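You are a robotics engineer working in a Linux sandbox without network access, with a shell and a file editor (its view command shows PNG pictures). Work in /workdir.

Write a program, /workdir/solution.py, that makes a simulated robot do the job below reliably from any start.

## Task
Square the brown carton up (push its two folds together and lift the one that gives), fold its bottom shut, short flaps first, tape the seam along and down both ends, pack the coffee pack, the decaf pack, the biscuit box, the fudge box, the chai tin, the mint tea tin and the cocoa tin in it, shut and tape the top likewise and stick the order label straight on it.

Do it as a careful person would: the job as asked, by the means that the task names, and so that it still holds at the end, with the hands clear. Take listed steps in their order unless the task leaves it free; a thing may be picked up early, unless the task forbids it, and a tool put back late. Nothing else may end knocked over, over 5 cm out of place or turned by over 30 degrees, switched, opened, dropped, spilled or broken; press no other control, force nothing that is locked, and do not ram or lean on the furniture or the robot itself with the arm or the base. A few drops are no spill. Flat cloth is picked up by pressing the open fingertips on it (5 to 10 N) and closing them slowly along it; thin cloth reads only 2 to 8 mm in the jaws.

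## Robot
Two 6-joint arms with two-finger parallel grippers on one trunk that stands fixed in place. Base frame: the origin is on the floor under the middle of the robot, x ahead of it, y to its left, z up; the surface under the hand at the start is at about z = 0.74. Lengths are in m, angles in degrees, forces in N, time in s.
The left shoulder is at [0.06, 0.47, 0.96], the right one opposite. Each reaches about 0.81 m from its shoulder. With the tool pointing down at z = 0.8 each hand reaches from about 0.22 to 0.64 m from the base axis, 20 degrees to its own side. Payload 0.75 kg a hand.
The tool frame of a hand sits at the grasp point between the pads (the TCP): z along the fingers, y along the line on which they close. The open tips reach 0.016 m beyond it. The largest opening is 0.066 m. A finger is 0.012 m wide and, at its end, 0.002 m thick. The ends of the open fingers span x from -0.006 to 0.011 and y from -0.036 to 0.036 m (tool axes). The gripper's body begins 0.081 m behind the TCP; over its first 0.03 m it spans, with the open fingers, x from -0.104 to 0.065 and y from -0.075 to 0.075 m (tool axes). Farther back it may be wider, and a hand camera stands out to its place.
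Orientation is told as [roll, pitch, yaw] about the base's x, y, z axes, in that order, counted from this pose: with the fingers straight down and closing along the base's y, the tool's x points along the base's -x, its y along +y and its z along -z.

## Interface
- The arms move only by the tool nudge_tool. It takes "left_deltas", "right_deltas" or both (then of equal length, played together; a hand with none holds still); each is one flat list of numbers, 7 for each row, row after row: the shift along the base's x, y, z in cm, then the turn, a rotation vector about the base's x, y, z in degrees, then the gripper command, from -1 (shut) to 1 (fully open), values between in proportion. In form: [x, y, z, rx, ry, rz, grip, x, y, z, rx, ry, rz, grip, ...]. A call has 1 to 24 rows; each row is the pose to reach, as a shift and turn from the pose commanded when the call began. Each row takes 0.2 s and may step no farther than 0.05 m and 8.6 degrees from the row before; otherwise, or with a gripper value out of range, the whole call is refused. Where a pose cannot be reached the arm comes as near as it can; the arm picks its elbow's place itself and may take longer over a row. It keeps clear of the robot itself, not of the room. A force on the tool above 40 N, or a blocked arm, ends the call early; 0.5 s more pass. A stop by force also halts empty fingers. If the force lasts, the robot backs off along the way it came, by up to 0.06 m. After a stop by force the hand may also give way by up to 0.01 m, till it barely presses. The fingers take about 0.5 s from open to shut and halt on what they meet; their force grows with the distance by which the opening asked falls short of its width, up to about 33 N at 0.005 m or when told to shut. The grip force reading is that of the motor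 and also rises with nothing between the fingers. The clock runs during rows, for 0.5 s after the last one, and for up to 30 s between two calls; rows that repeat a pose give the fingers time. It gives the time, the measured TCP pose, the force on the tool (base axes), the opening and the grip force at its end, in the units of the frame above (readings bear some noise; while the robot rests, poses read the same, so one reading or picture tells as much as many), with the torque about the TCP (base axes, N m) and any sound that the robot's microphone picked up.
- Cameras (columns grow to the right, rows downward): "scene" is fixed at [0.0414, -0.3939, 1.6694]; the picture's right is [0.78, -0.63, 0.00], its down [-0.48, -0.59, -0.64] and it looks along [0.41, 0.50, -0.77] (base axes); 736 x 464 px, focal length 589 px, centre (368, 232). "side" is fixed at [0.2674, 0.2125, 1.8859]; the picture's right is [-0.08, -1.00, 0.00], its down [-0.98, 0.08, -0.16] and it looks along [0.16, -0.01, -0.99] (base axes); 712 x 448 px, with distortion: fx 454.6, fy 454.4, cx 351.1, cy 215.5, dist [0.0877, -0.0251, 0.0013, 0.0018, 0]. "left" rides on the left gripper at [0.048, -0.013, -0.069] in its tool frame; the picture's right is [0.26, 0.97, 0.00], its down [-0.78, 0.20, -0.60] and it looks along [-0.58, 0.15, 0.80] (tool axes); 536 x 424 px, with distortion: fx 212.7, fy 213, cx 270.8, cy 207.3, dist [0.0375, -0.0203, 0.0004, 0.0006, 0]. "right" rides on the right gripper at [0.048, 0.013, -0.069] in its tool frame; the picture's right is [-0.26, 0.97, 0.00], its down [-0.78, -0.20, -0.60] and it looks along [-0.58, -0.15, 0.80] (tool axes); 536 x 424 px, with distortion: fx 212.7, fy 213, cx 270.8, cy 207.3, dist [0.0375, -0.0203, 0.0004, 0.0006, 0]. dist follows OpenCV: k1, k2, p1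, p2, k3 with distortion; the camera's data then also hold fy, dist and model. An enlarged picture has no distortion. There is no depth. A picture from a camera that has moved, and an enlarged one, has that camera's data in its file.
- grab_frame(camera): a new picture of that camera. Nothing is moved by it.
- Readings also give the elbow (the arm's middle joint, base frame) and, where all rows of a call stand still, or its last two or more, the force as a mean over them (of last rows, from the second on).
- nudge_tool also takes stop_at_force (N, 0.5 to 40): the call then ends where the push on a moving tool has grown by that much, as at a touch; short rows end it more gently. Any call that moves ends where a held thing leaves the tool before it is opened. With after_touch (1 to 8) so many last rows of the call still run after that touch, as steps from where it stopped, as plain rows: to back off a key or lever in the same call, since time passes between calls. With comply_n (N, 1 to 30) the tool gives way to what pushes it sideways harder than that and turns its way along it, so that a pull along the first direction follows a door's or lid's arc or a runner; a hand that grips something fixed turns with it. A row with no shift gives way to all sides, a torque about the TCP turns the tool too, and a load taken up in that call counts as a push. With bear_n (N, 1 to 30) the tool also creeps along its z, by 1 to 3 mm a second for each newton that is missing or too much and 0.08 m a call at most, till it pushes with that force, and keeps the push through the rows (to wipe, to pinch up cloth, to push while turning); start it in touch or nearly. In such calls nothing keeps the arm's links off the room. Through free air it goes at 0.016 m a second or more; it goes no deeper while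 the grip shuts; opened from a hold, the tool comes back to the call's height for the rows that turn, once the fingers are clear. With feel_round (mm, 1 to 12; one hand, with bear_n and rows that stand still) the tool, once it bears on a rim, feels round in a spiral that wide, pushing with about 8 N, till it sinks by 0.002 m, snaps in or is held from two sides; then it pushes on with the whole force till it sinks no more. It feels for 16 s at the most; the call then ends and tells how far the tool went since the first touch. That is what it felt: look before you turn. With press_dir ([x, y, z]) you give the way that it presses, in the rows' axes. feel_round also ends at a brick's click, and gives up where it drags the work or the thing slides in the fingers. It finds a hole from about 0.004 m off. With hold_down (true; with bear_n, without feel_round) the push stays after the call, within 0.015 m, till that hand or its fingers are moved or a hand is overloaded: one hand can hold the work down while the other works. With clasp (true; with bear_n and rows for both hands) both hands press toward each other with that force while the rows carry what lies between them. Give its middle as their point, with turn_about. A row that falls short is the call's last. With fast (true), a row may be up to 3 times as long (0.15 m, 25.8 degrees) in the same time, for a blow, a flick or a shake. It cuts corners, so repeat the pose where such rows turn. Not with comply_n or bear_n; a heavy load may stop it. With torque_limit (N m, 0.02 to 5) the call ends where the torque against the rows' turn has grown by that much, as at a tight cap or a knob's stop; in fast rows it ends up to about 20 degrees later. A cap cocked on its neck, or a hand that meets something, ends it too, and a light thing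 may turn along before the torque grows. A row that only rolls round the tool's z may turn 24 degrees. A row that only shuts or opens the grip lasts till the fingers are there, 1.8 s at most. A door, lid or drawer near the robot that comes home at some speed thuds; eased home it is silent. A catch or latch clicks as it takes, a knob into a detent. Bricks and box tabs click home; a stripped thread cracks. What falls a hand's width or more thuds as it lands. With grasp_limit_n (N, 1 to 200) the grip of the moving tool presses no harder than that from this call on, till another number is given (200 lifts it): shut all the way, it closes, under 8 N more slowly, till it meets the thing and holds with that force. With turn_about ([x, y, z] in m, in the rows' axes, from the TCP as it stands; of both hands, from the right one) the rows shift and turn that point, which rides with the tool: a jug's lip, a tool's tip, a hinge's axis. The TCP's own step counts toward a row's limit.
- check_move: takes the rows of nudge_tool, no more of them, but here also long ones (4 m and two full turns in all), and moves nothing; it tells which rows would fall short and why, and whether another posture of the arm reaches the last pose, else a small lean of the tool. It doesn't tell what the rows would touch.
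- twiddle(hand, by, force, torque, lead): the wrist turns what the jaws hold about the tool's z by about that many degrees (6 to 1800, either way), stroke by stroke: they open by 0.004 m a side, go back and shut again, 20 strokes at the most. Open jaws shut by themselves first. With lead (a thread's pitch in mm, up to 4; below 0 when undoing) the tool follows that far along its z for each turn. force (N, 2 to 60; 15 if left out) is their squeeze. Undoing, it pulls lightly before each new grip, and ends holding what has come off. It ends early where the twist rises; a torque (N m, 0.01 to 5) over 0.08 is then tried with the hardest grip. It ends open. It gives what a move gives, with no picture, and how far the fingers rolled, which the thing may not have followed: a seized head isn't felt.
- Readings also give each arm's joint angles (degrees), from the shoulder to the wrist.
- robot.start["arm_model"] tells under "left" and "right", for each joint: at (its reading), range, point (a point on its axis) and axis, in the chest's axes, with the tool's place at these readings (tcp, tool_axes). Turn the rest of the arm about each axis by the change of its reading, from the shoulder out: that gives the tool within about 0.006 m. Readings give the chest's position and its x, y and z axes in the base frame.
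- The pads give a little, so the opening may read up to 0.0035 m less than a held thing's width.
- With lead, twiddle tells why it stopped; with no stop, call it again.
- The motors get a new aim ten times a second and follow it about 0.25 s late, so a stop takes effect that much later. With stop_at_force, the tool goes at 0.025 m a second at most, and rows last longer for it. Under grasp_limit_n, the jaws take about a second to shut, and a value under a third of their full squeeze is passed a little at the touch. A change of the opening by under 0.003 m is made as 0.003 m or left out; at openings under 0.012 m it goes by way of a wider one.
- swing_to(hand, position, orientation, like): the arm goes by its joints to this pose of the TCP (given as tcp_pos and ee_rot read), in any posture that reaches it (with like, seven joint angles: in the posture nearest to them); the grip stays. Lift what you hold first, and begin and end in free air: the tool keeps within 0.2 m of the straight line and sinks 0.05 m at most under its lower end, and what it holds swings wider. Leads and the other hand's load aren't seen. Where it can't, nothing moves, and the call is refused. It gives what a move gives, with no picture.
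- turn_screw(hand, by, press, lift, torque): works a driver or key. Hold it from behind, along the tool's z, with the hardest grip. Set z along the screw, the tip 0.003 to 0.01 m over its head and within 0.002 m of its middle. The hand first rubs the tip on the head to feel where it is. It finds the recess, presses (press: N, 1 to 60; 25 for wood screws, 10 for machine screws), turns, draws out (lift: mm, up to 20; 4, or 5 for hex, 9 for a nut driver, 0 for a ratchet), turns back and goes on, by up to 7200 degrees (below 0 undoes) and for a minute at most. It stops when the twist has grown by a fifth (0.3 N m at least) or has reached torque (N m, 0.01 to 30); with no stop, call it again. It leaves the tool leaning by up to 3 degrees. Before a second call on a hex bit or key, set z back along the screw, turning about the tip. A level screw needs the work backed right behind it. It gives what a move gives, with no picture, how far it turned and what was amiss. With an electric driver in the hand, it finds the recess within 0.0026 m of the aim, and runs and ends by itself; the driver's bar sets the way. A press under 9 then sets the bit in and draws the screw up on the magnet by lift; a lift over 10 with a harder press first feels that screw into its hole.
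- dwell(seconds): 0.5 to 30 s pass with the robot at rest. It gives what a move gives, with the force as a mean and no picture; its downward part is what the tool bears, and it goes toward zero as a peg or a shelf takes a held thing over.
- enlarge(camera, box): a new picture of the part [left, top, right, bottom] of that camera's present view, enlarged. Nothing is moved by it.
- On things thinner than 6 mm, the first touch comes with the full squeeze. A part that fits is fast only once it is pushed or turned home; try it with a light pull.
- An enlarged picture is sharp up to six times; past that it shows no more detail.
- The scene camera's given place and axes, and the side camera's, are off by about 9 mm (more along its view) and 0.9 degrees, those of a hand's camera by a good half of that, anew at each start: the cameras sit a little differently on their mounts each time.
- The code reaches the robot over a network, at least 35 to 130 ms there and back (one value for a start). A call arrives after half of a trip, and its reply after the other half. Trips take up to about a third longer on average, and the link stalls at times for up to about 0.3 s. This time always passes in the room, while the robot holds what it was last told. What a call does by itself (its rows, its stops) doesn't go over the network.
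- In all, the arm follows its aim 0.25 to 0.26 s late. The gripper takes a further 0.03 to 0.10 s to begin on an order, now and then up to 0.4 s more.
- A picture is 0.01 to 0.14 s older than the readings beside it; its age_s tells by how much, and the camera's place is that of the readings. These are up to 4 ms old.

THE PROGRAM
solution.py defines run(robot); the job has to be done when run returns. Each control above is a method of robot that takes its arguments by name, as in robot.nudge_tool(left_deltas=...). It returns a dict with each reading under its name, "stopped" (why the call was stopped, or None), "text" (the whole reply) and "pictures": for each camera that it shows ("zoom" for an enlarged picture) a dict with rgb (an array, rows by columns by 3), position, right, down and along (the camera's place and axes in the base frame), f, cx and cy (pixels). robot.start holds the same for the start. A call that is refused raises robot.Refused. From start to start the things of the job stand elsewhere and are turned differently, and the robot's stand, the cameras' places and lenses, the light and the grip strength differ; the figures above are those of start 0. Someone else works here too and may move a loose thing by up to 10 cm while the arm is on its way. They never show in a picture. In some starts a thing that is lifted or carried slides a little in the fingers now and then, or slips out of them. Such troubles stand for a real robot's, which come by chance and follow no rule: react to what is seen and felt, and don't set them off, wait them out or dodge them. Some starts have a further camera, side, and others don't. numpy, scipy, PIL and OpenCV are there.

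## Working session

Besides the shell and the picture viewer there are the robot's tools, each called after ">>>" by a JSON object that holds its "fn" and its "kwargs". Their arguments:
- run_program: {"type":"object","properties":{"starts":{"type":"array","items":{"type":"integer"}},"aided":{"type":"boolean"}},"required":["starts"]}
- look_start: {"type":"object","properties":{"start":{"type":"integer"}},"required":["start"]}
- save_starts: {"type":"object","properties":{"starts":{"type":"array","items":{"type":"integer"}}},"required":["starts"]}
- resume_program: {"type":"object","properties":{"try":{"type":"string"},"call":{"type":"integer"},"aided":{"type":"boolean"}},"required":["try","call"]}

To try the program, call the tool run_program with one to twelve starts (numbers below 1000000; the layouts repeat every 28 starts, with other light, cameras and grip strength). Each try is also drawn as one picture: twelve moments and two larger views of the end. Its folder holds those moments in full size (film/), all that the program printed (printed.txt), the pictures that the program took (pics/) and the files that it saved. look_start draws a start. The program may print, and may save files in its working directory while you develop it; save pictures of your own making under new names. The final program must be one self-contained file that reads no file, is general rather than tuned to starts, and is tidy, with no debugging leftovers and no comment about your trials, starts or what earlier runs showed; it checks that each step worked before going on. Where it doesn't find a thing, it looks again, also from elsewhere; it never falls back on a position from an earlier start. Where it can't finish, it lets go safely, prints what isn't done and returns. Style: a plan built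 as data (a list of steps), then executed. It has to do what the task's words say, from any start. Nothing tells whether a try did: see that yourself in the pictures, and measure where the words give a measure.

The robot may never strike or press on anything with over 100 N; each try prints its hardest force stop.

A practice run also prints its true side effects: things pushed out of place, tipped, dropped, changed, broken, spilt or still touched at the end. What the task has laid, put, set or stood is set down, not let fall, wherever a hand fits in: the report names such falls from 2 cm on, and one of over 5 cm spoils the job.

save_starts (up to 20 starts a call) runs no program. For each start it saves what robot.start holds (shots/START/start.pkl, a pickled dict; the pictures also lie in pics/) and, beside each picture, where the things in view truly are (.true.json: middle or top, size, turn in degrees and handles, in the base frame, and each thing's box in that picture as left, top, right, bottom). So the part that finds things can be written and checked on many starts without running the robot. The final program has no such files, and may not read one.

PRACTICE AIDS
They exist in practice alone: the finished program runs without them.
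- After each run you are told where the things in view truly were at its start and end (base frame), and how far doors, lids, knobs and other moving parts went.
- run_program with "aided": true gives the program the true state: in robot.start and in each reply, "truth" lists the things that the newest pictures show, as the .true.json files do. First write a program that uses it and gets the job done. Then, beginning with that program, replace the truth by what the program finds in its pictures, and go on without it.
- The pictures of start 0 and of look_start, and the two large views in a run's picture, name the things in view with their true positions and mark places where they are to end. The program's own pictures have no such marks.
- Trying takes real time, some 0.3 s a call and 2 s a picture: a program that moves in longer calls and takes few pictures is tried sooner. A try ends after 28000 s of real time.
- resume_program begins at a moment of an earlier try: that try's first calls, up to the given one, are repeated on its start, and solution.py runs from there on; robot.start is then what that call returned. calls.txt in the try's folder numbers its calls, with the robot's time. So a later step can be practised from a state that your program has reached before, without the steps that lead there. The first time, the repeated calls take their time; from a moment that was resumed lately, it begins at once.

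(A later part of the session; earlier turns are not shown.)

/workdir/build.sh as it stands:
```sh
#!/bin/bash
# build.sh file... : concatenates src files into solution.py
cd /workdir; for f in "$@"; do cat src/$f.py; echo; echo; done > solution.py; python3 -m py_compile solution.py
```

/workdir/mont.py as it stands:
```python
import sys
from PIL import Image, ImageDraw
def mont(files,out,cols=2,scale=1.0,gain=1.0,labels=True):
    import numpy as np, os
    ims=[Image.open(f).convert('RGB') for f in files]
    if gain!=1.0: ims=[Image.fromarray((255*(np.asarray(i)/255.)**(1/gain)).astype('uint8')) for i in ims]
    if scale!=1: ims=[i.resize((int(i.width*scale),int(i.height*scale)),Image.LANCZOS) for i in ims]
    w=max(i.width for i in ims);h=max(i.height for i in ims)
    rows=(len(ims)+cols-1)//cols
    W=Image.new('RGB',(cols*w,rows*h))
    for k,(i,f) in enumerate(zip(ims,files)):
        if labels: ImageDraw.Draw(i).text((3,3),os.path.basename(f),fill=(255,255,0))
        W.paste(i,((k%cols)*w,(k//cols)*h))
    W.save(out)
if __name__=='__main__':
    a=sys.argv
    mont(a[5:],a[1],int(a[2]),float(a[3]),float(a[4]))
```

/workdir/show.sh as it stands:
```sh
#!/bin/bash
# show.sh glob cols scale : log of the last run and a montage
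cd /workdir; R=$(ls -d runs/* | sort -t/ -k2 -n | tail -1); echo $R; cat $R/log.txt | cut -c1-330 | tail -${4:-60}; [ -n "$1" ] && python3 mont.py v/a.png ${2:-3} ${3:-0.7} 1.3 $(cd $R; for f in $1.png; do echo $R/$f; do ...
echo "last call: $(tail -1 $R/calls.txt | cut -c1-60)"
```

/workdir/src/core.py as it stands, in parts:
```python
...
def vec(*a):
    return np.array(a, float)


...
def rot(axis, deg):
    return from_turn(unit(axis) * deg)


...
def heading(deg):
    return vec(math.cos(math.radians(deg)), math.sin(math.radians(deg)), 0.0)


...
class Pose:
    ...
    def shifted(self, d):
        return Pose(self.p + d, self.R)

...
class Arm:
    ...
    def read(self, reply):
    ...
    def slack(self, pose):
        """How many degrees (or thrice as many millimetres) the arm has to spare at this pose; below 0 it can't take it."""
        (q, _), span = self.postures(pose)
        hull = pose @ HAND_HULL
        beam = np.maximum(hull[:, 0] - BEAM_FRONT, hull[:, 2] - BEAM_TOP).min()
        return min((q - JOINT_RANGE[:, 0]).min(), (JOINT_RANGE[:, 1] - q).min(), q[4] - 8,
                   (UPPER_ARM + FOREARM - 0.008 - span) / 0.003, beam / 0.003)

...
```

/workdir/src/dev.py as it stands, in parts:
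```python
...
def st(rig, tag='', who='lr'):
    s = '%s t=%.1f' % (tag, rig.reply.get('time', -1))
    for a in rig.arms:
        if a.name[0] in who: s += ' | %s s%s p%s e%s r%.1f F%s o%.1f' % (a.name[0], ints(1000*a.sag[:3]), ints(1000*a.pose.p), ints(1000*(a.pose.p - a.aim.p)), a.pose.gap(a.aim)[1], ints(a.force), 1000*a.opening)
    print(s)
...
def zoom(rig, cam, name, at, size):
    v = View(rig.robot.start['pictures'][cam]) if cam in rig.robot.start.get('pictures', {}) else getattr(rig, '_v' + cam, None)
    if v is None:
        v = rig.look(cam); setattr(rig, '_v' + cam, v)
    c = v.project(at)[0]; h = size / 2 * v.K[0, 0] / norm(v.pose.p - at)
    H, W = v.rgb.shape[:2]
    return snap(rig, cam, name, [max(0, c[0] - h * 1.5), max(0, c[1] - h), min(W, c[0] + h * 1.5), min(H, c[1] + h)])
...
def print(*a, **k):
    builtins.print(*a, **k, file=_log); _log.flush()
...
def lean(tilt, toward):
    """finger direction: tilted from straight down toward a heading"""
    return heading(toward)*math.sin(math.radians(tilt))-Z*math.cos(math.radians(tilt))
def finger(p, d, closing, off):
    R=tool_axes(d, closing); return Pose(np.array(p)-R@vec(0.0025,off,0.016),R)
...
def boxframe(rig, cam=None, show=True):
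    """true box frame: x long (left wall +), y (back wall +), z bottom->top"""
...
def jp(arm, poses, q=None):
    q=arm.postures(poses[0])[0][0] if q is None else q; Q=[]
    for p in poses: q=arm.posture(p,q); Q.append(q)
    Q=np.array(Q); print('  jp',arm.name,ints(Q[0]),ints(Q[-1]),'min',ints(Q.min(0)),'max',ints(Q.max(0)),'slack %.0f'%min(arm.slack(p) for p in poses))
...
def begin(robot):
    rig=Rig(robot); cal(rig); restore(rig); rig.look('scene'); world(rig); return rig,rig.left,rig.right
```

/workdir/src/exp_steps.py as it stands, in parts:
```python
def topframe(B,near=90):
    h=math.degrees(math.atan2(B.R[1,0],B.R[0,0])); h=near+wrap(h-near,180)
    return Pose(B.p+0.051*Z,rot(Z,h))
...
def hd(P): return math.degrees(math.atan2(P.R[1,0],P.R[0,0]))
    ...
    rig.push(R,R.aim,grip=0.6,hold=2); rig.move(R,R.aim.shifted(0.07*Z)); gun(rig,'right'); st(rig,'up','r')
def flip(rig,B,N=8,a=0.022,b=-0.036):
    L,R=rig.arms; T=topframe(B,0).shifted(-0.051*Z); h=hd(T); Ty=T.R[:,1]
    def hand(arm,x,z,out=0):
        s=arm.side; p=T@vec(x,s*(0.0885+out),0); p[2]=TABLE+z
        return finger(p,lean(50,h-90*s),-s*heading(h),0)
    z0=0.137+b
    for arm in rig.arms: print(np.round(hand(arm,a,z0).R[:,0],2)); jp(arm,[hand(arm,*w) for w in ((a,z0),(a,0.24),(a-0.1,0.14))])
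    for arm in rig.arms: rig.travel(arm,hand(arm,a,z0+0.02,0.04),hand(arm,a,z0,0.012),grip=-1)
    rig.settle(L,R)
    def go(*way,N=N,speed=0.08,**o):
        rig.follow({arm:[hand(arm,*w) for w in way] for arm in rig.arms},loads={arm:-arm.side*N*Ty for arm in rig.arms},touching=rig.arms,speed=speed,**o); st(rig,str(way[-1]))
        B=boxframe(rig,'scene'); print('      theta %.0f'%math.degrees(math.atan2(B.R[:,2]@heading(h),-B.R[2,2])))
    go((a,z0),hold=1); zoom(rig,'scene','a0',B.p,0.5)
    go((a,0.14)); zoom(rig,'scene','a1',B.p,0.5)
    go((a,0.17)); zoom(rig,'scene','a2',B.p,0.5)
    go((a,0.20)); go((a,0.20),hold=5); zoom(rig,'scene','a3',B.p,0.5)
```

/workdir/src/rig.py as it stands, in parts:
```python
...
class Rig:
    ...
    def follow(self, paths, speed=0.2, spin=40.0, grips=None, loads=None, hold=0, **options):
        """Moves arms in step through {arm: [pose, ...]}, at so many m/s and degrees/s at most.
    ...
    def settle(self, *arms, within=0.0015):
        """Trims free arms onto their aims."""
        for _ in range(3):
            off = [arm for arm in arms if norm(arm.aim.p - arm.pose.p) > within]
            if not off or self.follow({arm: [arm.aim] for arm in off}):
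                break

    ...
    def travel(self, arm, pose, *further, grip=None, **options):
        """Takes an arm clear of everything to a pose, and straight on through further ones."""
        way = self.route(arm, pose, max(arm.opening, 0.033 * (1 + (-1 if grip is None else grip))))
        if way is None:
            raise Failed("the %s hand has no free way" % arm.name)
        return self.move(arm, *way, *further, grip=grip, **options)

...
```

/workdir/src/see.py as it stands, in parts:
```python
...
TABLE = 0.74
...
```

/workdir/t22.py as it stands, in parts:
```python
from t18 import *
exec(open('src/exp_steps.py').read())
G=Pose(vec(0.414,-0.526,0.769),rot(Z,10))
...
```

>>> {"fn": "resume_program", "kwargs": {"try": "083_start4", "call": 177, "aided": true}}

```text
start 4: the program ran to its end; ended at 277 s after 21 calls; force stops 0; side effects: none; picture: runs/085_start4/film.png
truly, at the start (base frame, m): brown carton middle [0.4, -0.085, 0.742], turned -90.0 degrees; coffee pack middle [0.304, 0.172, 0.757], turned -114.0 degrees; brown carton inside top [0.355, -0.085, 0.828], turned -90.0 degrees; decaf pack middle [0.42, 0.333, 0.757], turned 74.0 degrees; biscuit box middle [0.461, 0.151, 0.755], turned 24.0 degrees; fudge box middle [0.603, -0.041, 0.754], turned -148.0 degrees; chai tin middle [0.575, 0.096, 0.758], turned 164.0 degrees; mint tea tin middle [0.5, 0.245, 0.758], turned 106.0 degrees; cocoa tin middle [0.618, 0.211, 0.758], turned 14.0 degrees; order label middle [0.645, -0.47, 0.815], turned -90.0 degrees; brown carton left bottom flap middle [0.31, -0.05, 0.749], turned to 0.0 degrees (shut 90.0, open 0.0); brown carton front bottom flap middle [0.306, -0.085, 0.742], turned to 0.0 degrees (shut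 90.0, open 0.0); brown carton left wall middle [0.4, -0.05, 0.749], turned to 2.0 degrees (shut 90.0, open 0.0); brown carton back bottom flap middle [0.306, -0.255, 0.752], turned to 0.0 degrees (shut 90.0, open 0.0); brown carton back wall middle [0.4, -0.255, 0.752], turned to 178.0 degrees (shut 90.0, open 0.0); brown carton left top flap middle [0.49, -0.05, 0.749], turned to 0.0 degrees (shut 90.0, open 0.0)
truly, at the end (base frame, m): brown carton middle [0.386, -0.157, 0.876], turned -15.0 degrees; coffee pack middle [0.304, 0.172, 0.757], turned -114.0 degrees; brown carton inside top [0.409, -0.073, 0.921], turned -15.0 degrees; decaf pack middle [0.42, 0.333, 0.757], turned 74.0 degrees; biscuit box middle [0.461, 0.151, 0.755], turned 24.0 degrees; fudge box middle [0.603, -0.041, 0.754], turned -148.0 degrees; chai tin middle [0.575, 0.096, 0.758], turned 164.0 degrees; mint tea tin middle [0.5, 0.245, 0.758], turned 106.0 degrees; cocoa tin middle [0.618, 0.211, 0.758], turned 14.0 degrees; order label middle [0.645, -0.47, 0.815], turned -90.0 degrees; brown carton back bottom flap middle [0.422, -0.032, 0.927], turned to 90.4 degrees (shut 90.0, open 0.0); brown carton front bottom flap middle [0.397, -0.115, 0.927], turned to 90.4 degrees (shut 90.0, open 0.0); brown carton back wall middle [0.433, 0.01, 0.876], turned to 90.9 degrees (shut 90.0, open 0.0); brown carton right bottom flap middle [0.486, -0.093, 0.921], turned to 92.4 degrees (shut 90.0, open 0.0); brown carton left bottom flap middle [0.333, -0.054, 0.921], turned to 93.1 degrees (shut 90.0, open 0.0); brown carton right wall middle [0.528, -0.104, 0.876], turned to 89.1 degrees (shut 90.0, open 0.0)
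truly, parts that move: brown carton left bottom flap turns from 90 (shut) to 0 (open) degrees: 0 at the start, 0 to 93.2 on the way, 93.1 at the end; brown carton front bottom flap turns from 90 (shut) to 0 (open) degrees: 0 at the start, 0 to 90.4 on the way, 90.4 at the end; brown carton left wall turns from 90 (shut) to 0 (open) degrees: 2 at the start, 2 to 2 on the way, 2 at the end; brown carton back bottom flap turns from 90 (shut) to 0 (open) degrees: 0 at the start, 0 to 90.4 on the way, 90.4 at the end; brown carton back wall turns from 90 (shut) to 0 (open) degrees: 178 at the start, 90.9 to 178 on the way, 90.9 at the end; brown carton left top flap turns from 90 (shut) to 0 (open) degrees: 0 at the start, 0 to 0 on the way, 0 at the end; brown carton front top flap turns from 90 (shut) to 0 (open) degrees: 0.4 at the start, 0.4 to 0.4 on the way, 0.4 at the end; brown carton back top flap turns from 90 (shut) to 0 (open) degrees: 1.6 at the start, 1.2 to 1.6 on the way, 1.2 at the end
```

```bash
cd /workdir; ./show.sh 'a?' 2 0.9 70
```

```text
runs/085_start4
    B(419,-66,876) hd164.8 up(0,0,-100) phi89.1 res0.7 backB=90 backT=2 frontB=90 frontT=0 leftB=93
[-0.17 -0.62  0.77]
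  jp left (35,50,67,54,59,85) (39,30,97,61,51,77) min (35,30,57,47,51,77) max (39,50,97,61,71,102) slack 13
[0.17 0.62 0.77]
  jp right (25,22,121,94,36,50) (38,7,135,104,28,51) min (25,4,113,62,28,50) max (38,22,135,104,43,90) slack 19
(0.022, 0.101) t=269.4 | l s(5,-5,6) p(474,31,848) e(7,4,-2) r0.8 F(-6,14,1) o0.0 | r s(2,1,-1) p(417,-176,847) e(4,-5,-2) r1.4 F(-9,-13,2) o0.0
    B(419,-65,876) hd165.0 up(0,0,-100) phi89.1 res0.6 backB=90 backT=1 frontB=90 frontT=0 rightB=92
      theta -0
(0.022, 0.14) t=271.1 | l s(5,-5,6) p(473,32,879) e(6,5,-9) r1.2 F(4,10,-4) o0.0 | r s(2,1,-1) p(416,-174,883) e(2,-3,-5) r0.8 F(-4,-10,-5) o0.0
    B(419,-64,876) hd164.6 up(0,0,-100) phi89.1 res0.6 backB=90 backT=1 frontB=90 frontT=0 rightB=92
      theta -0
(0.022, 0.17) t=272.6 | l s(5,-5,6) p(475,32,910) e(8,5,-8) r1.2 F(4,10,-4) o0.0 | r s(2,1,-1) p(417,-175,912) e(4,-4,-6) r1.3 F(-3,-11,-5) o0.0
    B(419,-63,876) hd164.5 up(0,0,-100) phi89.1 res0.6 backB=90 backT=1 frontB=90 frontT=0 rightB=92
      theta -0
(0.022, 0.2) t=274.3 | l s(5,-5,6) p(437,-5,945) e(-30,-32,-3) r3.7 F(-1,-1,-3) o0.0 | r s(2,1,-1) p(408,-158,947) e(-5,13,-1) r1.6 F(-1,0,-5) o0.0
    B(410,-73,876) hd165.2 up(0,0,-100) phi89.1 res0.6 backB=90 frontB=90 leftB=93 rightB=92
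      theta -0
(0.022, 0.2) t=276.3 | l s(5,-5,6) p(443,0,946) e(-24,-27,-2) r3.0 F(2,-3,-3) o0.0 | r s(2,1,-1) p(408,-158,948) e(-5,13,0) r1.6 F(1,0,-4) o0.0
    B(410,-73,876) hd165.2 up(0,0,-100) phi89.1 res0.6 backB=90 frontB=90 leftB=93 rightB=92
      theta -0
last call: 198 276.6 s enlarge
```

View /workdir/v/a.png

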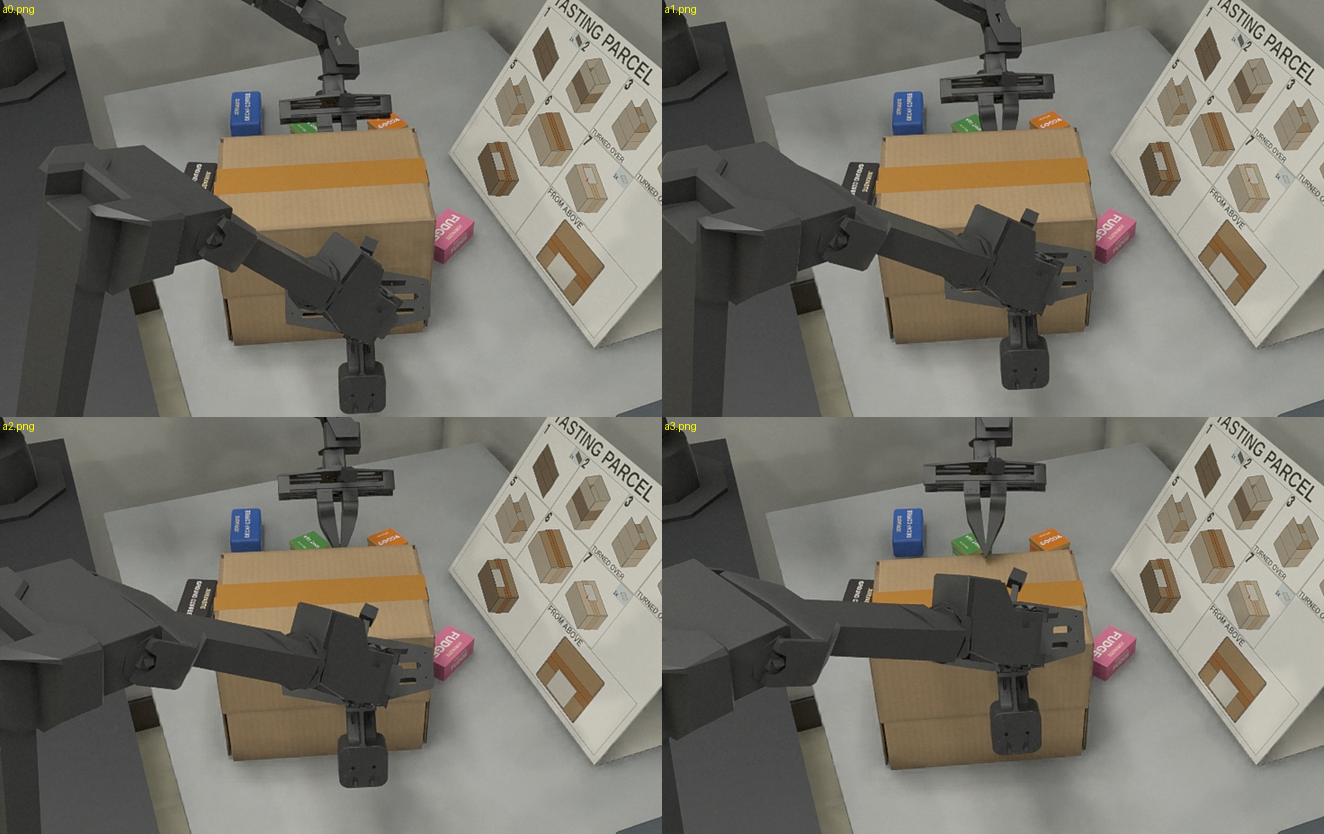

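```bash
cd /workdir; cat > src/exp.py <<'EOF'
START=4
def experiment(robot):
    rig,L,R=begin(robot); N=8
    for dip,roll in ((0,0),(15,0),(25,0),(30,90),(15,90),(15,180),(30,180)):
        B=boxframe(rig,'scene',False); rig.box=(B.shifted(-0.043*Z),(0.25,0.18,0.19))
        T=topframe(B,0).shifted(-0.051*Z); h=hd(T); Ty=T.R[:,1]
        def hand(arm,z,out=0):
            s=arm.side; p=T@vec(0,s*(0.0885+out),0); p[2]=TABLE+z; d=lean(90-dip,h-90*s)
            return finger(p,d,rot(d,roll*s)@(-s*heading(h)),0)
        print('---',dip,roll,[round(a.slack(hand(a,0.15))) for a in rig.arms])
        for arm in rig.arms: rig.travel(arm,hand(arm,0.15,0.03),hand(arm,0.15,0.012),grip=-1)
        rig.settle(L,R)
        def go(z,N=N,out=0,**o):
            rig.follow({arm:[hand(arm,z,out)] for arm in rig.arms},loads={arm:-arm.side*N*Ty for arm in rig.arms},touching=rig.arms,speed=0.08,**o)
        go(0.15); go(0.172); st(rig); boxframe(rig,'scene'); go(0.172,hold=8); boxframe(rig,'scene'); go(0.15); go(0.15,0,0.03)
EOF
./build.sh core see calib rig dev exp_steps exp
```

```text
(no output)
```

>>> {"fn": "resume_program", "kwargs": {"try": "083_start4", "call": 177, "aided": true}}

```text
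start 4: the program ran to its end; ended at 362 s after 88 calls; force stops 0; side effects: none; picture: runs/086_start4/film.png
truly, at the start (base frame, m): brown carton middle [0.4, -0.085, 0.742], turned -90.0 degrees; coffee pack middle [0.304, 0.172, 0.757], turned -114.0 degrees; brown carton inside top [0.355, -0.085, 0.828], turned -90.0 degrees; decaf pack middle [0.42, 0.333, 0.757], turned 74.0 degrees; biscuit box middle [0.461, 0.151, 0.755], turned 24.0 degrees; fudge box middle [0.603, -0.041, 0.754], turned -148.0 degrees; chai tin middle [0.575, 0.096, 0.758], turned 164.0 degrees; mint tea tin middle [0.5, 0.245, 0.758], turned 106.0 degrees; cocoa tin middle [0.618, 0.211, 0.758], turned 14.0 degrees; order label middle [0.645, -0.47, 0.815], turned -90.0 degrees; brown carton left bottom flap middle [0.31, -0.05, 0.749], turned to 0.0 degrees (shut 90.0, open 0.0); brown carton front bottom flap middle [0.306, -0.085, 0.742], turned to 0.0 degrees (shut 90.0, open 0.0); brown carton left wall middle [0.4, -0.05, 0.749], turned to 2.0 degrees (shut 90.0, open 0.0); brown carton back bottom flap middle [0.306, -0.255, 0.752], turned to 0.0 degrees (shut 90.0, open 0.0); brown carton back wall middle [0.4, -0.255, 0.752], turned to 178.0 degrees (shut 90.0, open 0.0); brown carton left top flap middle [0.49, -0.05, 0.749], turned to 0.0 degrees (shut 90.0, open 0.0)
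truly, at the end (base frame, m): brown carton middle [0.385, -0.163, 0.876], turned -18.0 degrees; coffee pack middle [0.304, 0.172, 0.757], turned -114.0 degrees; brown carton inside top [0.411, -0.08, 0.921], turned -18.0 degrees; decaf pack middle [0.42, 0.333, 0.757], turned 74.0 degrees; biscuit box middle [0.461, 0.152, 0.755], turned 24.0 degrees; fudge box middle [0.609, -0.042, 0.754], turned -147.0 degrees; chai tin middle [0.575, 0.096, 0.758], turned 164.0 degrees; mint tea tin middle [0.5, 0.245, 0.758], turned 106.0 degrees; cocoa tin middle [0.618, 0.211, 0.758], turned 14.0 degrees; order label middle [0.645, -0.47, 0.815], turned -90.0 degrees; brown carton back wall middle [0.44, 0.002, 0.876], turned to 90.9 degrees (shut 90.0, open 0.0); brown carton front bottom flap middle [0.398, -0.122, 0.927], turned to 90.3 degrees (shut 90.0, open 0.0); brown carton back bottom flap middle [0.427, -0.039, 0.927], turned to 90.3 degrees (shut 90.0, open 0.0); brown carton back top flap middle [0.44, 0.001, 0.783], turned to 0.7 degrees (shut 90.0, open 0.0); brown carton front top flap middle [0.385, -0.163, 0.783], turned to -0.0 degrees (shut 90.0, open 0.0); brown carton left bottom flap middle [0.337, -0.057, 0.921], turned to 92.9 degrees (shut 90.0, open 0.0)
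truly, parts that move: brown carton left bottom flap turns from 90 (shut) to 0 (open) degrees: 0 at the start, 0 to 93.2 on the way, 92.9 at the end; brown carton front bottom flap turns from 90 (shut) to 0 (open) degrees: 0 at the start, 0 to 90.4 on the way, 90.3 at the end; brown carton left wall turns from 90 (shut) to 0 (open) degrees: 2 at the start, 2 to 2 on the way, 2 at the end; brown carton back bottom flap turns from 90 (shut) to 0 (open) degrees: 0 at the start, 0 to 90.4 on the way, 90.3 at the end; brown carton back wall turns from 90 (shut) to 0 (open) degrees: 178 at the start, 90.9 to 178 on the way, 90.9 at the end; brown carton left top flap turns from 90 (shut) to 0 (open) degrees: 0 at the start, 0 to 0 on the way, 0 at the end; brown carton front top flap turns from 90 (shut) to 0 (open) degrees: 0.4 at the start, -0.3 to 0.9 on the way, -0 at the end; brown carton back top flap turns from 90 (shut) to 0 (open) degrees: 1.6 at the start, 0.7 to 1.6 on the way, 0.7 at the end
```

```bash
cd /workdir; ./show.sh
```

```text
runs/086_start4
--- 0 0 [16, 36]
 t=271.8 | l s(4,-4,9) p(447,35,906) e(1,0,-3) r0.6 F(10,2,-7) o0.0 | r s(1,0,-2) p(392,-167,907) e(0,0,-3) r0.3 F(2,-6,-7) o0.0
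    B(423,-66,896) hd163.9 up(0,0,-100) phi89.1 res0.7 backB=90 backT=1 frontB=90 frontT=0 leftB=93 rightB=92
    B(423,-66,896) hd163.8 up(0,0,-100) phi89.1 res0.7 backB=90 backT=1 frontB=90 frontT=0 leftB=93 rightB=92
--- 15 0 [23, 43]
 t=285.6 | l s(4,-3,6) p(446,34,907) e(1,2,-6) r0.5 F(7,5,-5) o0.0 | r s(1,-1,-1) p(391,-172,912) e(2,-2,-2) r0.5 F(-1,-8,-6) o0.0
    B(422,-70,892) hd164.3 up(-1,-4,-100) phi89.1 res0.6 backB=90 backT=1 frontB=90 frontT=0 leftB=93 rightB=92
    B(422,-70,892) hd164.4 up(0,-4,-100) phi89.1 res0.9 backB=90 backT=1 frontB=90 frontT=0 leftB=93 rightB=92
--- 25 0 [26, 40]
 t=298.2 | l s(4,-3,9) p(450,32,917) e(3,2,1) r0.7 F(8,5,-4) o0.0 | r s(1,0,2) p(390,-174,917) e(0,-3,0) r0.5 F(-3,-10,-5) o0.0
    B(418,-70,876) hd163.8 up(0,0,-100) phi89.1 res0.7 backB=90 frontB=90 frontT=0 leftB=93 rightB=92
    B(418,-69,876) hd163.6 up(0,0,-100) phi89.1 res0.7 backB=90 frontB=90 frontT=0 leftB=93 rightB=92
--- 30 90 [25, 33]
 t=314.4 | l s(4,-1,6) p(448,24,915) e(-1,0,-5) r0.8 F(4,7,-3) o0.0 | r s(0,0,0) p(389,-173,918) e(-1,-2,-2) r0.5 F(-3,-9,-5) o0.0
    B(416,-73,876) hd162.6 up(0,0,-100) phi89.1 res0.7 backB=90 backT=1 frontB=90 leftB=93 rightB=92
    B(417,-72,876) hd162.5 up(0,0,-100) phi89.1 res0.7 backB=90 backT=1 frontB=90 leftB=93 rightB=92
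--- 15 90 [20, 41]
 t=326.2 | l s(5,-2,5) p(450,25,906) e(0,1,-11) r0.6 F(3,6,-5) o0.0 | r s(1,0,-1) p(386,-174,913) e(-2,0,-3) r0.7 F(-3,-8,-6) o0.0
    B(419,-74,892) hd161.8 up(-1,-4,-100) phi89.1 res0.8 backB=90 backT=1 frontB=90 frontT=0 leftB=93
    B(419,-74,893) hd161.7 up(-1,-4,-100) phi89.1 res0.5 backB=90 backT=1 frontB=90 frontT=0 leftB=93
--- 15 180 [21, 16]
 t=342.8 | l s(5,-1,11) p(450,24,920) e(4,1,1) r0.5 F(7,4,-4) o0.0 | r s(2,-1,-1) p(383,-175,915) e(0,-1,-4) r0.3 F(-2,-8,-7) o0.0
    B(420,-75,896) hd160.2 up(1,3,-100) phi89.1 res0.7 backB=90 backT=1 frontB=90 frontT=0 leftB=93 rightB=92
    B(420,-75,897) hd160.3 up(1,3,-100) phi89.1 res0.7 backB=90 backT=1 frontB=90 frontT=0 leftB=93 rightB=92
--- 30 180 [24, 32]
 t=356.5 | l s(5,-4,5) p(446,22,916) e(1,2,-6) r0.9 F(4,7,-4) o0.0 | r s(3,-3,-1) p(385,-177,920) e(3,-5,-2) r0.3 F(-2,-9,-6) o0.0
    B(413,-75,876) hd162.5 up(0,0,-100) phi89.1 res0.7 backB=90 backT=1 frontB=90 leftB=93 rightB=92
    B(413,-75,876) hd162.5 up(0,0,-100) phi89.1 res0.7 backB=90 backT=1 frontB=90 leftB=93 rightB=92
last call: 265 361.8 s nudge_tool
```

```bash
cd /workdir; python3 - <<'EOF'
s=open('src/exp_steps.py').read()
s=s.replace("return finger(p,lean(50,h-90*s),-s*heading(h),0)\n    z0","return finger(p,lean(80,h-90*s),s*heading(h),0)\n    z0")
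s=s.replace("def flip(rig,B,N=8,a=0.022,b=-0.036)","def flip(rig,B,N=6,a=0.025,b=-0.036)")
open('src/exp_steps.py','w').write(s)
EOF
cat > src/exp.py <<'EOF'
START=4
def experiment(robot):
    rig,L,R=begin(robot)
    B=boxframe(rig,'scene'); rig.box=(B.shifted(-0.043*Z),(0.25,0.18,0.19))
    flip(rig,B)
EOF
./build.sh core see calib rig dev exp_steps exp
```

```text
(no output)
```

>>> {"fn": "resume_program", "kwargs": {"try": "083_start4", "call": 177, "aided": true}}

```text
start 4: the program ran to its end; ended at 288 s after 23 calls; force stops 0; side effects: tp carton is still touched; tp carton back is still touched; picture: runs/087_start4/film.png
truly, at the start (base frame, m): brown carton middle [0.4, -0.085, 0.742], turned -90.0 degrees; coffee pack middle [0.304, 0.172, 0.757], turned -114.0 degrees; brown carton inside top [0.355, -0.085, 0.828], turned -90.0 degrees; decaf pack middle [0.42, 0.333, 0.757], turned 74.0 degrees; biscuit box middle [0.461, 0.151, 0.755], turned 24.0 degrees; fudge box middle [0.603, -0.041, 0.754], turned -148.0 degrees; chai tin middle [0.575, 0.096, 0.758], turned 164.0 degrees; mint tea tin middle [0.5, 0.245, 0.758], turned 106.0 degrees; cocoa tin middle [0.618, 0.211, 0.758], turned 14.0 degrees; order label middle [0.645, -0.47, 0.815], turned -90.0 degrees; brown carton left bottom flap middle [0.31, -0.05, 0.749], turned to 0.0 degrees (shut 90.0, open 0.0); brown carton front bottom flap middle [0.306, -0.085, 0.742], turned to 0.0 degrees (shut 90.0, open 0.0); brown carton left wall middle [0.4, -0.05, 0.749], turned to 2.0 degrees (shut 90.0, open 0.0); brown carton back bottom flap middle [0.306, -0.255, 0.752], turned to 0.0 degrees (shut 90.0, open 0.0); brown carton back wall middle [0.4,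 -0.255, 0.752], turned to 178.0 degrees (shut 90.0, open 0.0); brown carton left top flap middle [0.49, -0.05, 0.749], turned to 0.0 degrees (shut 90.0, open 0.0)
truly, at the end (base frame, m): brown carton middle [0.397, -0.148, 0.91], turned 167.0 degrees; coffee pack middle [0.304, 0.172, 0.757], turned -114.0 degrees; brown carton inside top [0.381, -0.052, 0.9], turned 167.0 degrees; decaf pack middle [0.42, 0.333, 0.757], turned 74.0 degrees; biscuit box middle [0.461, 0.151, 0.755], turned 24.0 degrees; fudge box middle [0.604, -0.041, 0.754], turned -148.0 degrees; chai tin middle [0.575, 0.096, 0.758], turned 164.0 degrees; cocoa tin middle [0.618, 0.211, 0.758], turned 14.0 degrees; order label middle [0.645, -0.47, 0.815], turned -90.0 degrees; brown carton back wall middle [0.447, 0.018, 0.916], turned to 90.9 degrees (shut 90.0, open 0.0); brown carton back top flap middle [0.533, -0.009, 0.941], turned to 1.1 degrees (shut 90.0, open 0.0); brown carton front top flap middle [0.483, -0.175, 0.935], turned to 0.2 degrees (shut 90.0, open 0.0); brown carton front bottom flap middle [0.363, -0.092, 0.897], turned to 90.4 degrees (shut 90.0, open 0.0); brown carton back bottom flap middle [0.388, -0.009, 0.901], turned to 90.4 degrees (shut 90.0, open 0.0); brown carton right bottom flap middle [0.359, -0.047, 0.976], turned to 92.1 degrees (shut 90.0, open 0.0); brown carton right wall middle [0.389, -0.057, 1.03], turned to 89.1 degrees (shut 90.0, open 0.0)
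truly, parts that move: brown carton left bottom flap turns from 90 (shut) to 0 (open) degrees: 0 at the start, 0 to 93.2 on the way, 93.2 at the end; brown carton front bottom flap turns from 90 (shut) to 0 (open) degrees: 0 at the start, 0 to 90.4 on the way, 90.4 at the end; brown carton left wall turns from 90 (shut) to 0 (open) degrees: 2 at the start, 2 to 2 on the way, 2 at the end; brown carton back bottom flap turns from 90 (shut) to 0 (open) degrees: 0 at the start, 0 to 90.4 on the way, 90.4 at the end; brown carton back wall turns from 90 (shut) to 0 (open) degrees: 178 at the start, 90.9 to 178 on the way, 90.9 at the end; brown carton left top flap turns from 90 (shut) to 0 (open) degrees: 0 at the start, 0 to 0 on the way, 0 at the end; brown carton front top flap turns from 90 (shut) to 0 (open) degrees: 0.4 at the start, 0.2 to 0.4 on the way, 0.2 at the end; brown carton back top flap turns from 90 (shut) to 0 (open) degrees: 1.6 at the start, 1.1 to 1.6 on the way, 1.1 at the end
```

```bash
cd /workdir; ./show.sh 'a?' 2 0.9 70
```

```text
runs/087_start4
    B(419,-66,876) hd164.8 up(0,0,-100) phi89.1 res0.7 backB=90 backT=2 frontB=90 frontT=0 leftB=93
[ 0.05  0.17 -0.98]
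  jp left (30,59,68,87,72,-121) (33,40,100,94,71,-135) min (30,40,68,83,71,-135) max (33,59,100,94,73,-106) slack 11
[-0.05 -0.17 -0.98]
  jp right (18,37,125,123,71,-166) (32,24,142,138,71,-172) min (18,12,125,113,60,-172) max (32,37,142,138,71,-142) slack 5
(0.025, 0.101) t=280.4 | l s(6,-3,11) p(469,28,845) e(-1,0,-2) r0.5 F(-3,9,0) o0.0 | r s(0,0,2) p(415,-176,848) e(-1,-3,2) r0.4 F(-6,-9,5) o0.0
    B(422,-69,876) hd164.9 up(0,0,-100) phi89.1 res0.6 backB=90 backT=1 frontB=90 frontT=0 rightB=92
      theta -0
(0.025, 0.14) t=282.2 | l s(6,-3,11) p(472,28,882) e(1,0,-3) r0.3 F(10,0,-6) o0.0 | r s(0,0,2) p(415,-175,883) e(-1,-2,-3) r0.2 F(3,-4,-6) o0.0
    B(423,-68,912) hd164.0 up(2,1,-100) phi89.1 res0.6 backB=90 backT=1 frontB=90 frontT=0 rightB=92
      theta 1
(0.025, 0.17) t=283.8 | l s(6,-3,11) p(473,28,908) e(2,1,-8) r1.1 F(2,4,-5) o0.0 | r s(0,0,2) p(414,-173,913) e(-2,-1,-3) r0.5 F(3,-4,-6) o0.0
    B(412,-63,927) hd163.7 up(46,-14,-88) phi89.1 res0.6 backB=90 backT=1 frontB=90 frontT=0 rightB=92
      theta 29
(0.025, 0.2) t=285.3 | l s(6,-3,11) p(475,27,941) e(4,0,-4) r0.9 F(3,6,-4) o0.0 | r s(0,0,2) p(413,-173,941) e(-3,-1,-4) r0.8 F(-3,-6,-6) o0.0
    B(414,-63,920) hd118.6 up(96,-29,-2) phi89.1 res0.8 backB=90 backT=1 frontB=90 frontT=0 rightB=92
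      theta 89
(0.025, 0.2) t=287.3 | l s(6,-3,11) p(475,27,942) e(4,0,-3) r0.8 F(2,6,-4) o0.0 | r s(0,0,2) p(413,-173,942) e(-2,-1,-3) r0.7 F(-2,-6,-6) o0.0
    B(421,-65,912) hd-12.9 up(92,-29,27) phi89.1 res0.7 backB=90 backT=1 frontB=90 frontT=0 rightB=92
      theta 106
last call: 200 287.6 s enlarge
```

View /workdir/v/a.png

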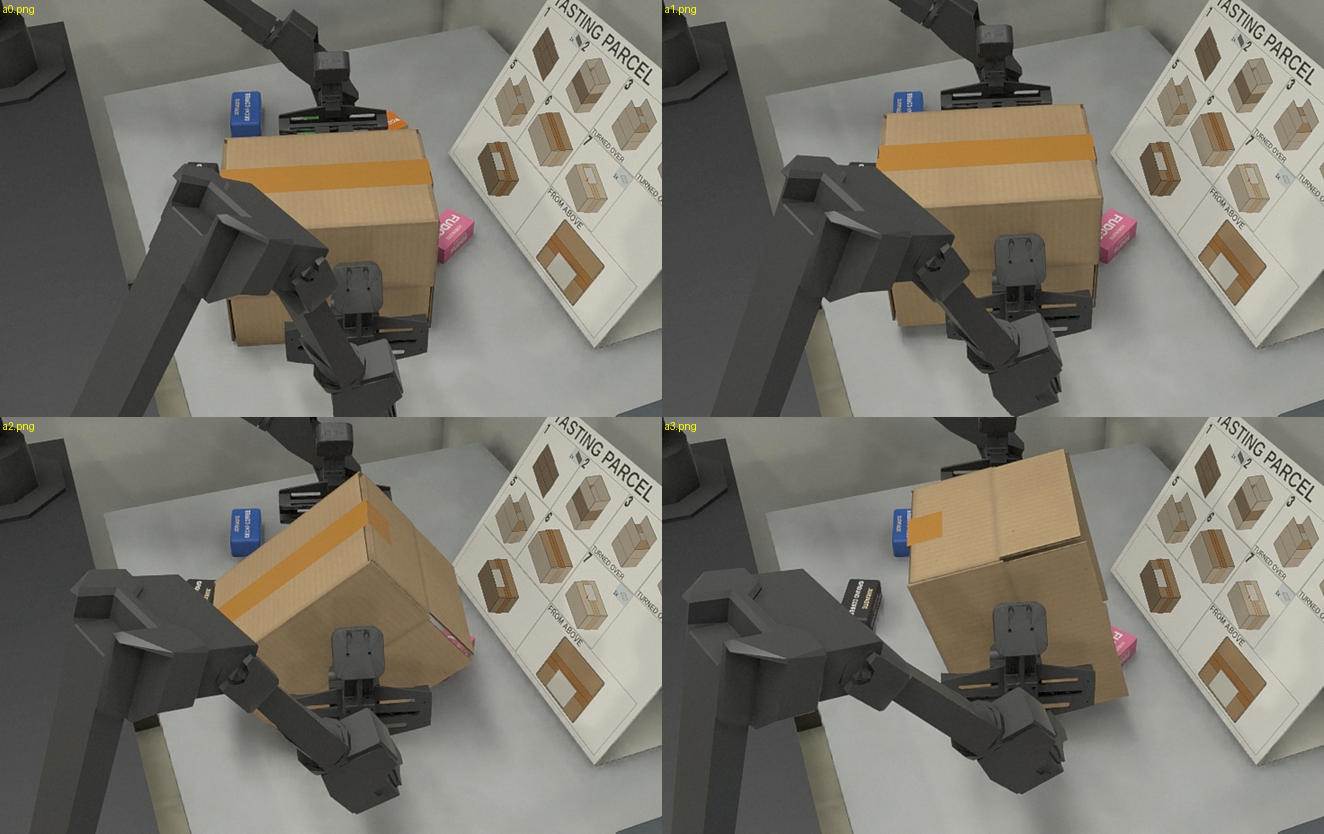

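```bash
cd /workdir; python3 - <<'EOF'
s=open('src/exp_steps.py').read()
s=s[:s.index("def flip(")]+'''def flip(rig,B,N=6,a=0.012,b=-0.036):
    L,R=rig.arms; T=topframe(B,0).shifted(-0.051*Z); h=hd(T); Ty=T.R[:,1]
    def hand(arm,x,z,roll,out=0):
        s=arm.side; p=T@vec(x,s*(0.0885+out),0); p[2]=TABLE+z; d=lean(81,h-90*s)
        return finger(p,d,rot(d,roll*s)@(-s*heading(h)),0)
    z0=0.137+b; z1=0.0545-b
    for arm in rig.arms: jp(arm,[hand(arm,*w) for w in ((a,z0,65),(a,0.21,65),(a,0.21,120),(a+0.03,0.21,185),(a-0.03,z1,185))])
    for arm in rig.arms: rig.travel(arm,hand(arm,a,z0+0.02,65,0.04),hand(arm,a,z0,65,0.012),grip=-1)
    rig.settle(L,R)
    def go(*way,N=N,speed=0.1,**o):
        rig.follow({arm:[hand(arm,*w) for w in way] for arm in rig.arms},loads={arm:-arm.side*N*Ty for arm in rig.arms},touching=rig.arms,speed=speed,**o); st(rig,str(way[-1]))
        B=boxframe(rig,'scene'); print('      theta %.0f'%math.degrees(math.atan2(B.R[:,2]@heading(h),-B.R[2,2]))); return B
    go((a,z0,65),hold=1)
    go((a,0.21,65)); zoom(rig,'scene','a0',B.p,0.5)
    go((a+0.015,0.21,125)); go((a+0.03,0.21,185)); zoom(rig,'scene','a1',B.p,0.5)
    go((a+0.03,0.15,185),hold=4); go((a-0.01,0.12,185),(a-0.03,z1,185)); zoom(rig,'scene','a2',B.p,0.5)
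    go((a-0.03,z1,185,0.005),N=0); B=go((a-0.03,z1+0.02,185,0.04),N=0); zoom(rig,'scene','a3',B.p,0.5); return B
'''
open('src/exp_steps.py','w').write(s)
EOF
./build.sh core see calib rig dev exp_steps exp
```

```text
(no output)
```

>>> {"fn": "resume_program", "kwargs": {"try": "083_start4", "call": 177, "aided": true}}

```text
start 4: the program ran to its end; ended at 285 s after 21 calls; force stops 0; side effects: tp carton is still touched; tp carton back is still touched; picture: runs/088_start4/film.png
truly, at the start (base frame, m): brown carton middle [0.4, -0.085, 0.742], turned -90.0 degrees; coffee pack middle [0.304, 0.172, 0.757], turned -114.0 degrees; brown carton inside top [0.355, -0.085, 0.828], turned -90.0 degrees; decaf pack middle [0.42, 0.333, 0.757], turned 74.0 degrees; biscuit box middle [0.461, 0.151, 0.755], turned 24.0 degrees; fudge box middle [0.603, -0.041, 0.754], turned -148.0 degrees; chai tin middle [0.575, 0.096, 0.758], turned 164.0 degrees; mint tea tin middle [0.5, 0.245, 0.758], turned 106.0 degrees; cocoa tin middle [0.618, 0.211, 0.758], turned 14.0 degrees; order label middle [0.645, -0.47, 0.815], turned -90.0 degrees; brown carton left bottom flap middle [0.31, -0.05, 0.749], turned to 0.0 degrees (shut 90.0, open 0.0); brown carton front bottom flap middle [0.306, -0.085, 0.742], turned to 0.0 degrees (shut 90.0, open 0.0); brown carton left wall middle [0.4, -0.05, 0.749], turned to 2.0 degrees (shut 90.0, open 0.0); brown carton back bottom flap middle [0.306, -0.255, 0.752], turned to 0.0 degrees (shut 90.0, open 0.0); brown carton back wall middle [0.4, -0.255, 0.752], turned to 178.0 degrees (shut 90.0, open 0.0); brown carton left top flap middle [0.49, -0.05, 0.749], turned to 0.0 degrees (shut 90.0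, open 0.0)
truly, at the end (base frame, m): brown carton middle [0.406, -0.152, 0.814], turned 167.0 degrees; coffee pack middle [0.304, 0.172, 0.757], turned -114.0 degrees; decaf pack middle [0.42, 0.333, 0.757], turned 74.0 degrees; biscuit box middle [0.461, 0.151, 0.755], turned 24.0 degrees; fudge box middle [0.603, -0.041, 0.754], turned -148.0 degrees; chai tin middle [0.575, 0.096, 0.758], turned 164.0 degrees; cocoa tin middle [0.618, 0.211, 0.758], turned 14.0 degrees; order label middle [0.645, -0.47, 0.815], turned -90.0 degrees; brown carton back wall middle [0.443, 0.017, 0.803], turned to 90.9 degrees (shut 90.0, open 0.0); brown carton front top flap middle [0.4, -0.145, 0.908], turned to -0.0 degrees (shut 90.0, open 0.0); brown carton back top flap middle [0.437, 0.024, 0.896], turned to 1.2 degrees (shut 90.0, open 0.0); brown carton back bottom flap middle [0.436, -0.029, 0.756], turned to 90.4 degrees (shut 90.0, open 0.0); brown carton front bottom flap middle [0.419, -0.114, 0.761], turned to 90.3 degrees (shut 90.0, open 0.0); brown carton right bottom flap middle [0.351, -0.053, 0.757], turned to 91.7 degrees (shut 90.0, open 0.0); brown carton right wall middle [0.306, -0.041, 0.799], turned to 89.1 degrees (shut 90.0, open 0.0); brown carton right top flap middle [0.3, -0.034, 0.889], turned to 0.0 degrees (shut 90.0, open 0.0)
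truly, parts that move: brown carton left bottom flap turns from 90 (shut) to 0 (open) degrees: 0 at the start, 0 to 93.2 on the way, 93.2 at the end; brown carton front bottom flap turns from 90 (shut) to 0 (open) degrees: 0 at the start, 0 to 90.4 on the way, 90.3 at the end; brown carton left wall turns from 90 (shut) to 0 (open) degrees: 2 at the start, 2 to 2 on the way, 2 at the end; brown carton back bottom flap turns from 90 (shut) to 0 (open) degrees: 0 at the start, 0 to 90.4 on the way, 90.4 at the end; brown carton back wall turns from 90 (shut) to 0 (open) degrees: 178 at the start, 90.9 to 178 on the way, 90.9 at the end; brown carton left top flap turns from 90 (shut) to 0 (open) degrees: 0 at the start, 0 to 0 on the way, 0 at the end; brown carton front top flap turns from 90 (shut) to 0 (open) degrees: 0.4 at the start, 0 to 0.4 on the way, -0 at the end; brown carton back top flap turns from 90 (shut) to 0 (open) degrees: 1.6 at the start, 1.1 to 1.6 on the way, 1.2 at the end
```

```bash
cd /workdir; ./show.sh 'a?' 2 0.9 70
```

```text
runs/088_start4
    B(419,-66,876) hd164.8 up(0,0,-100) phi89.1 res0.7 backB=90 backT=2 frontB=90 frontT=0 leftB=93
  jp left (30,59,72,89,73,-9) (31,55,82,92,72,-136) min (29,45,64,84,72,-136) max (31,59,82,92,73,2) slack 12
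  jp right (19,38,126,125,73,-53) (23,38,131,130,75,-178) min (17,16,124,114,64,-178) max (23,38,131,130,75,-36) slack -1
(0.012, 0.101, 65) t=273.0 | l s(6,-4,8) p(461,31,845) e(1,0,3) r0.4 F(-4,10,4) o0.0 | r s(0,0,0) p(406,-172,842) e(1,-1,0) r0.2 F(-6,-10,6) o0.0
    B(422,-67,876) hd165.0 up(0,0,-100) phi89.1 res0.6 backB=90 backT=1 frontB=90 frontT=0 rightB=92
      theta -0
(0.012, 0.21, 65) t=275.0 | l s(6,-4,8) p(464,32,945) e(4,1,-7) r0.4 F(5,5,-5) o0.0 | r s(0,0,0) p(404,-170,948) e(-1,1,-3) r0.9 F(-2,-7,-5) o0.0
    B(423,-64,979) hd163.4 up(0,-4,-100) phi89.1 res0.6 backB=90 backT=1 frontB=90 frontT=0 rightB=92
      theta 0
(0.027, 0.21, 125) t=277.8 | l s(6,-4,8) p(478,28,955) e(3,2,1) r1.3 F(-4,9,2) o0.0 | r s(0,0,0) p(416,-172,949) e(-3,2,-5) r1.0 F(-7,-7,2) o0.0
    B(414,-59,940) hd146.9 up(94,-33,-11) phi89.1 res0.5 backB=90 backT=1 frontB=90 frontT=0 rightB=92
      theta 84
(0.041999999999999996, 0.21, 185) t=280.3 | l s(6,-4,8) p(491,25,955) e(5,2,0) r1.7 F(-7,11,1) o0.0 | r s(0,0,0) p(430,-176,952) e(-2,2,-3) r1.1 F(-6,-7,2) o0.0
    B(474,-77,917) hd-18.5 up(0,-6,100) phi89.1 res0.6 backB=90 backT=1 frontB=90 frontT=0 rightB=92 rightT=0
      theta 179
(0.041999999999999996, 0.15, 185) t=282.9 | l s(6,-4,8) p(492,24,895) e(6,1,0) r1.5 F(-5,9,2) o0.0 | r s(0,0,0) p(430,-177,893) e(-2,1,-2) r1.2 F(-7,-7,3) o0.0
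    B(474,-79,857) hd-18.6 up(1,-6,100) phi89.1 res0.6 backB=90 backT=1 frontB=90 frontT=0 rightB=92 rightT=0
      theta 178
  >> t=284.7 right hand out of reach, approached as far as the arm can: row 5 (row 5: joint 6 at its end (1 is at the shoulder); short by 0.019 m and 1.0 degrees)
STOP t=284.7 | l s(6,-4,8) p(432,40,835) e(0,0,0) r0.0 F(4,5,-1) o0.0 | r s(0,0,0) p(385,-165,854) e(0,0,0) r0.0 F(0,-5,2) o0.0
    box ([0.406, -0.152, 0.814], 167.0, 94) backB=90.4 backT=1.2 backW=90.9 frontB=90.3 frontT=-0.0 rightB=91.7 rightT=0.0 rightW=89.1
last call: 198 284.8 s grab_frame
```

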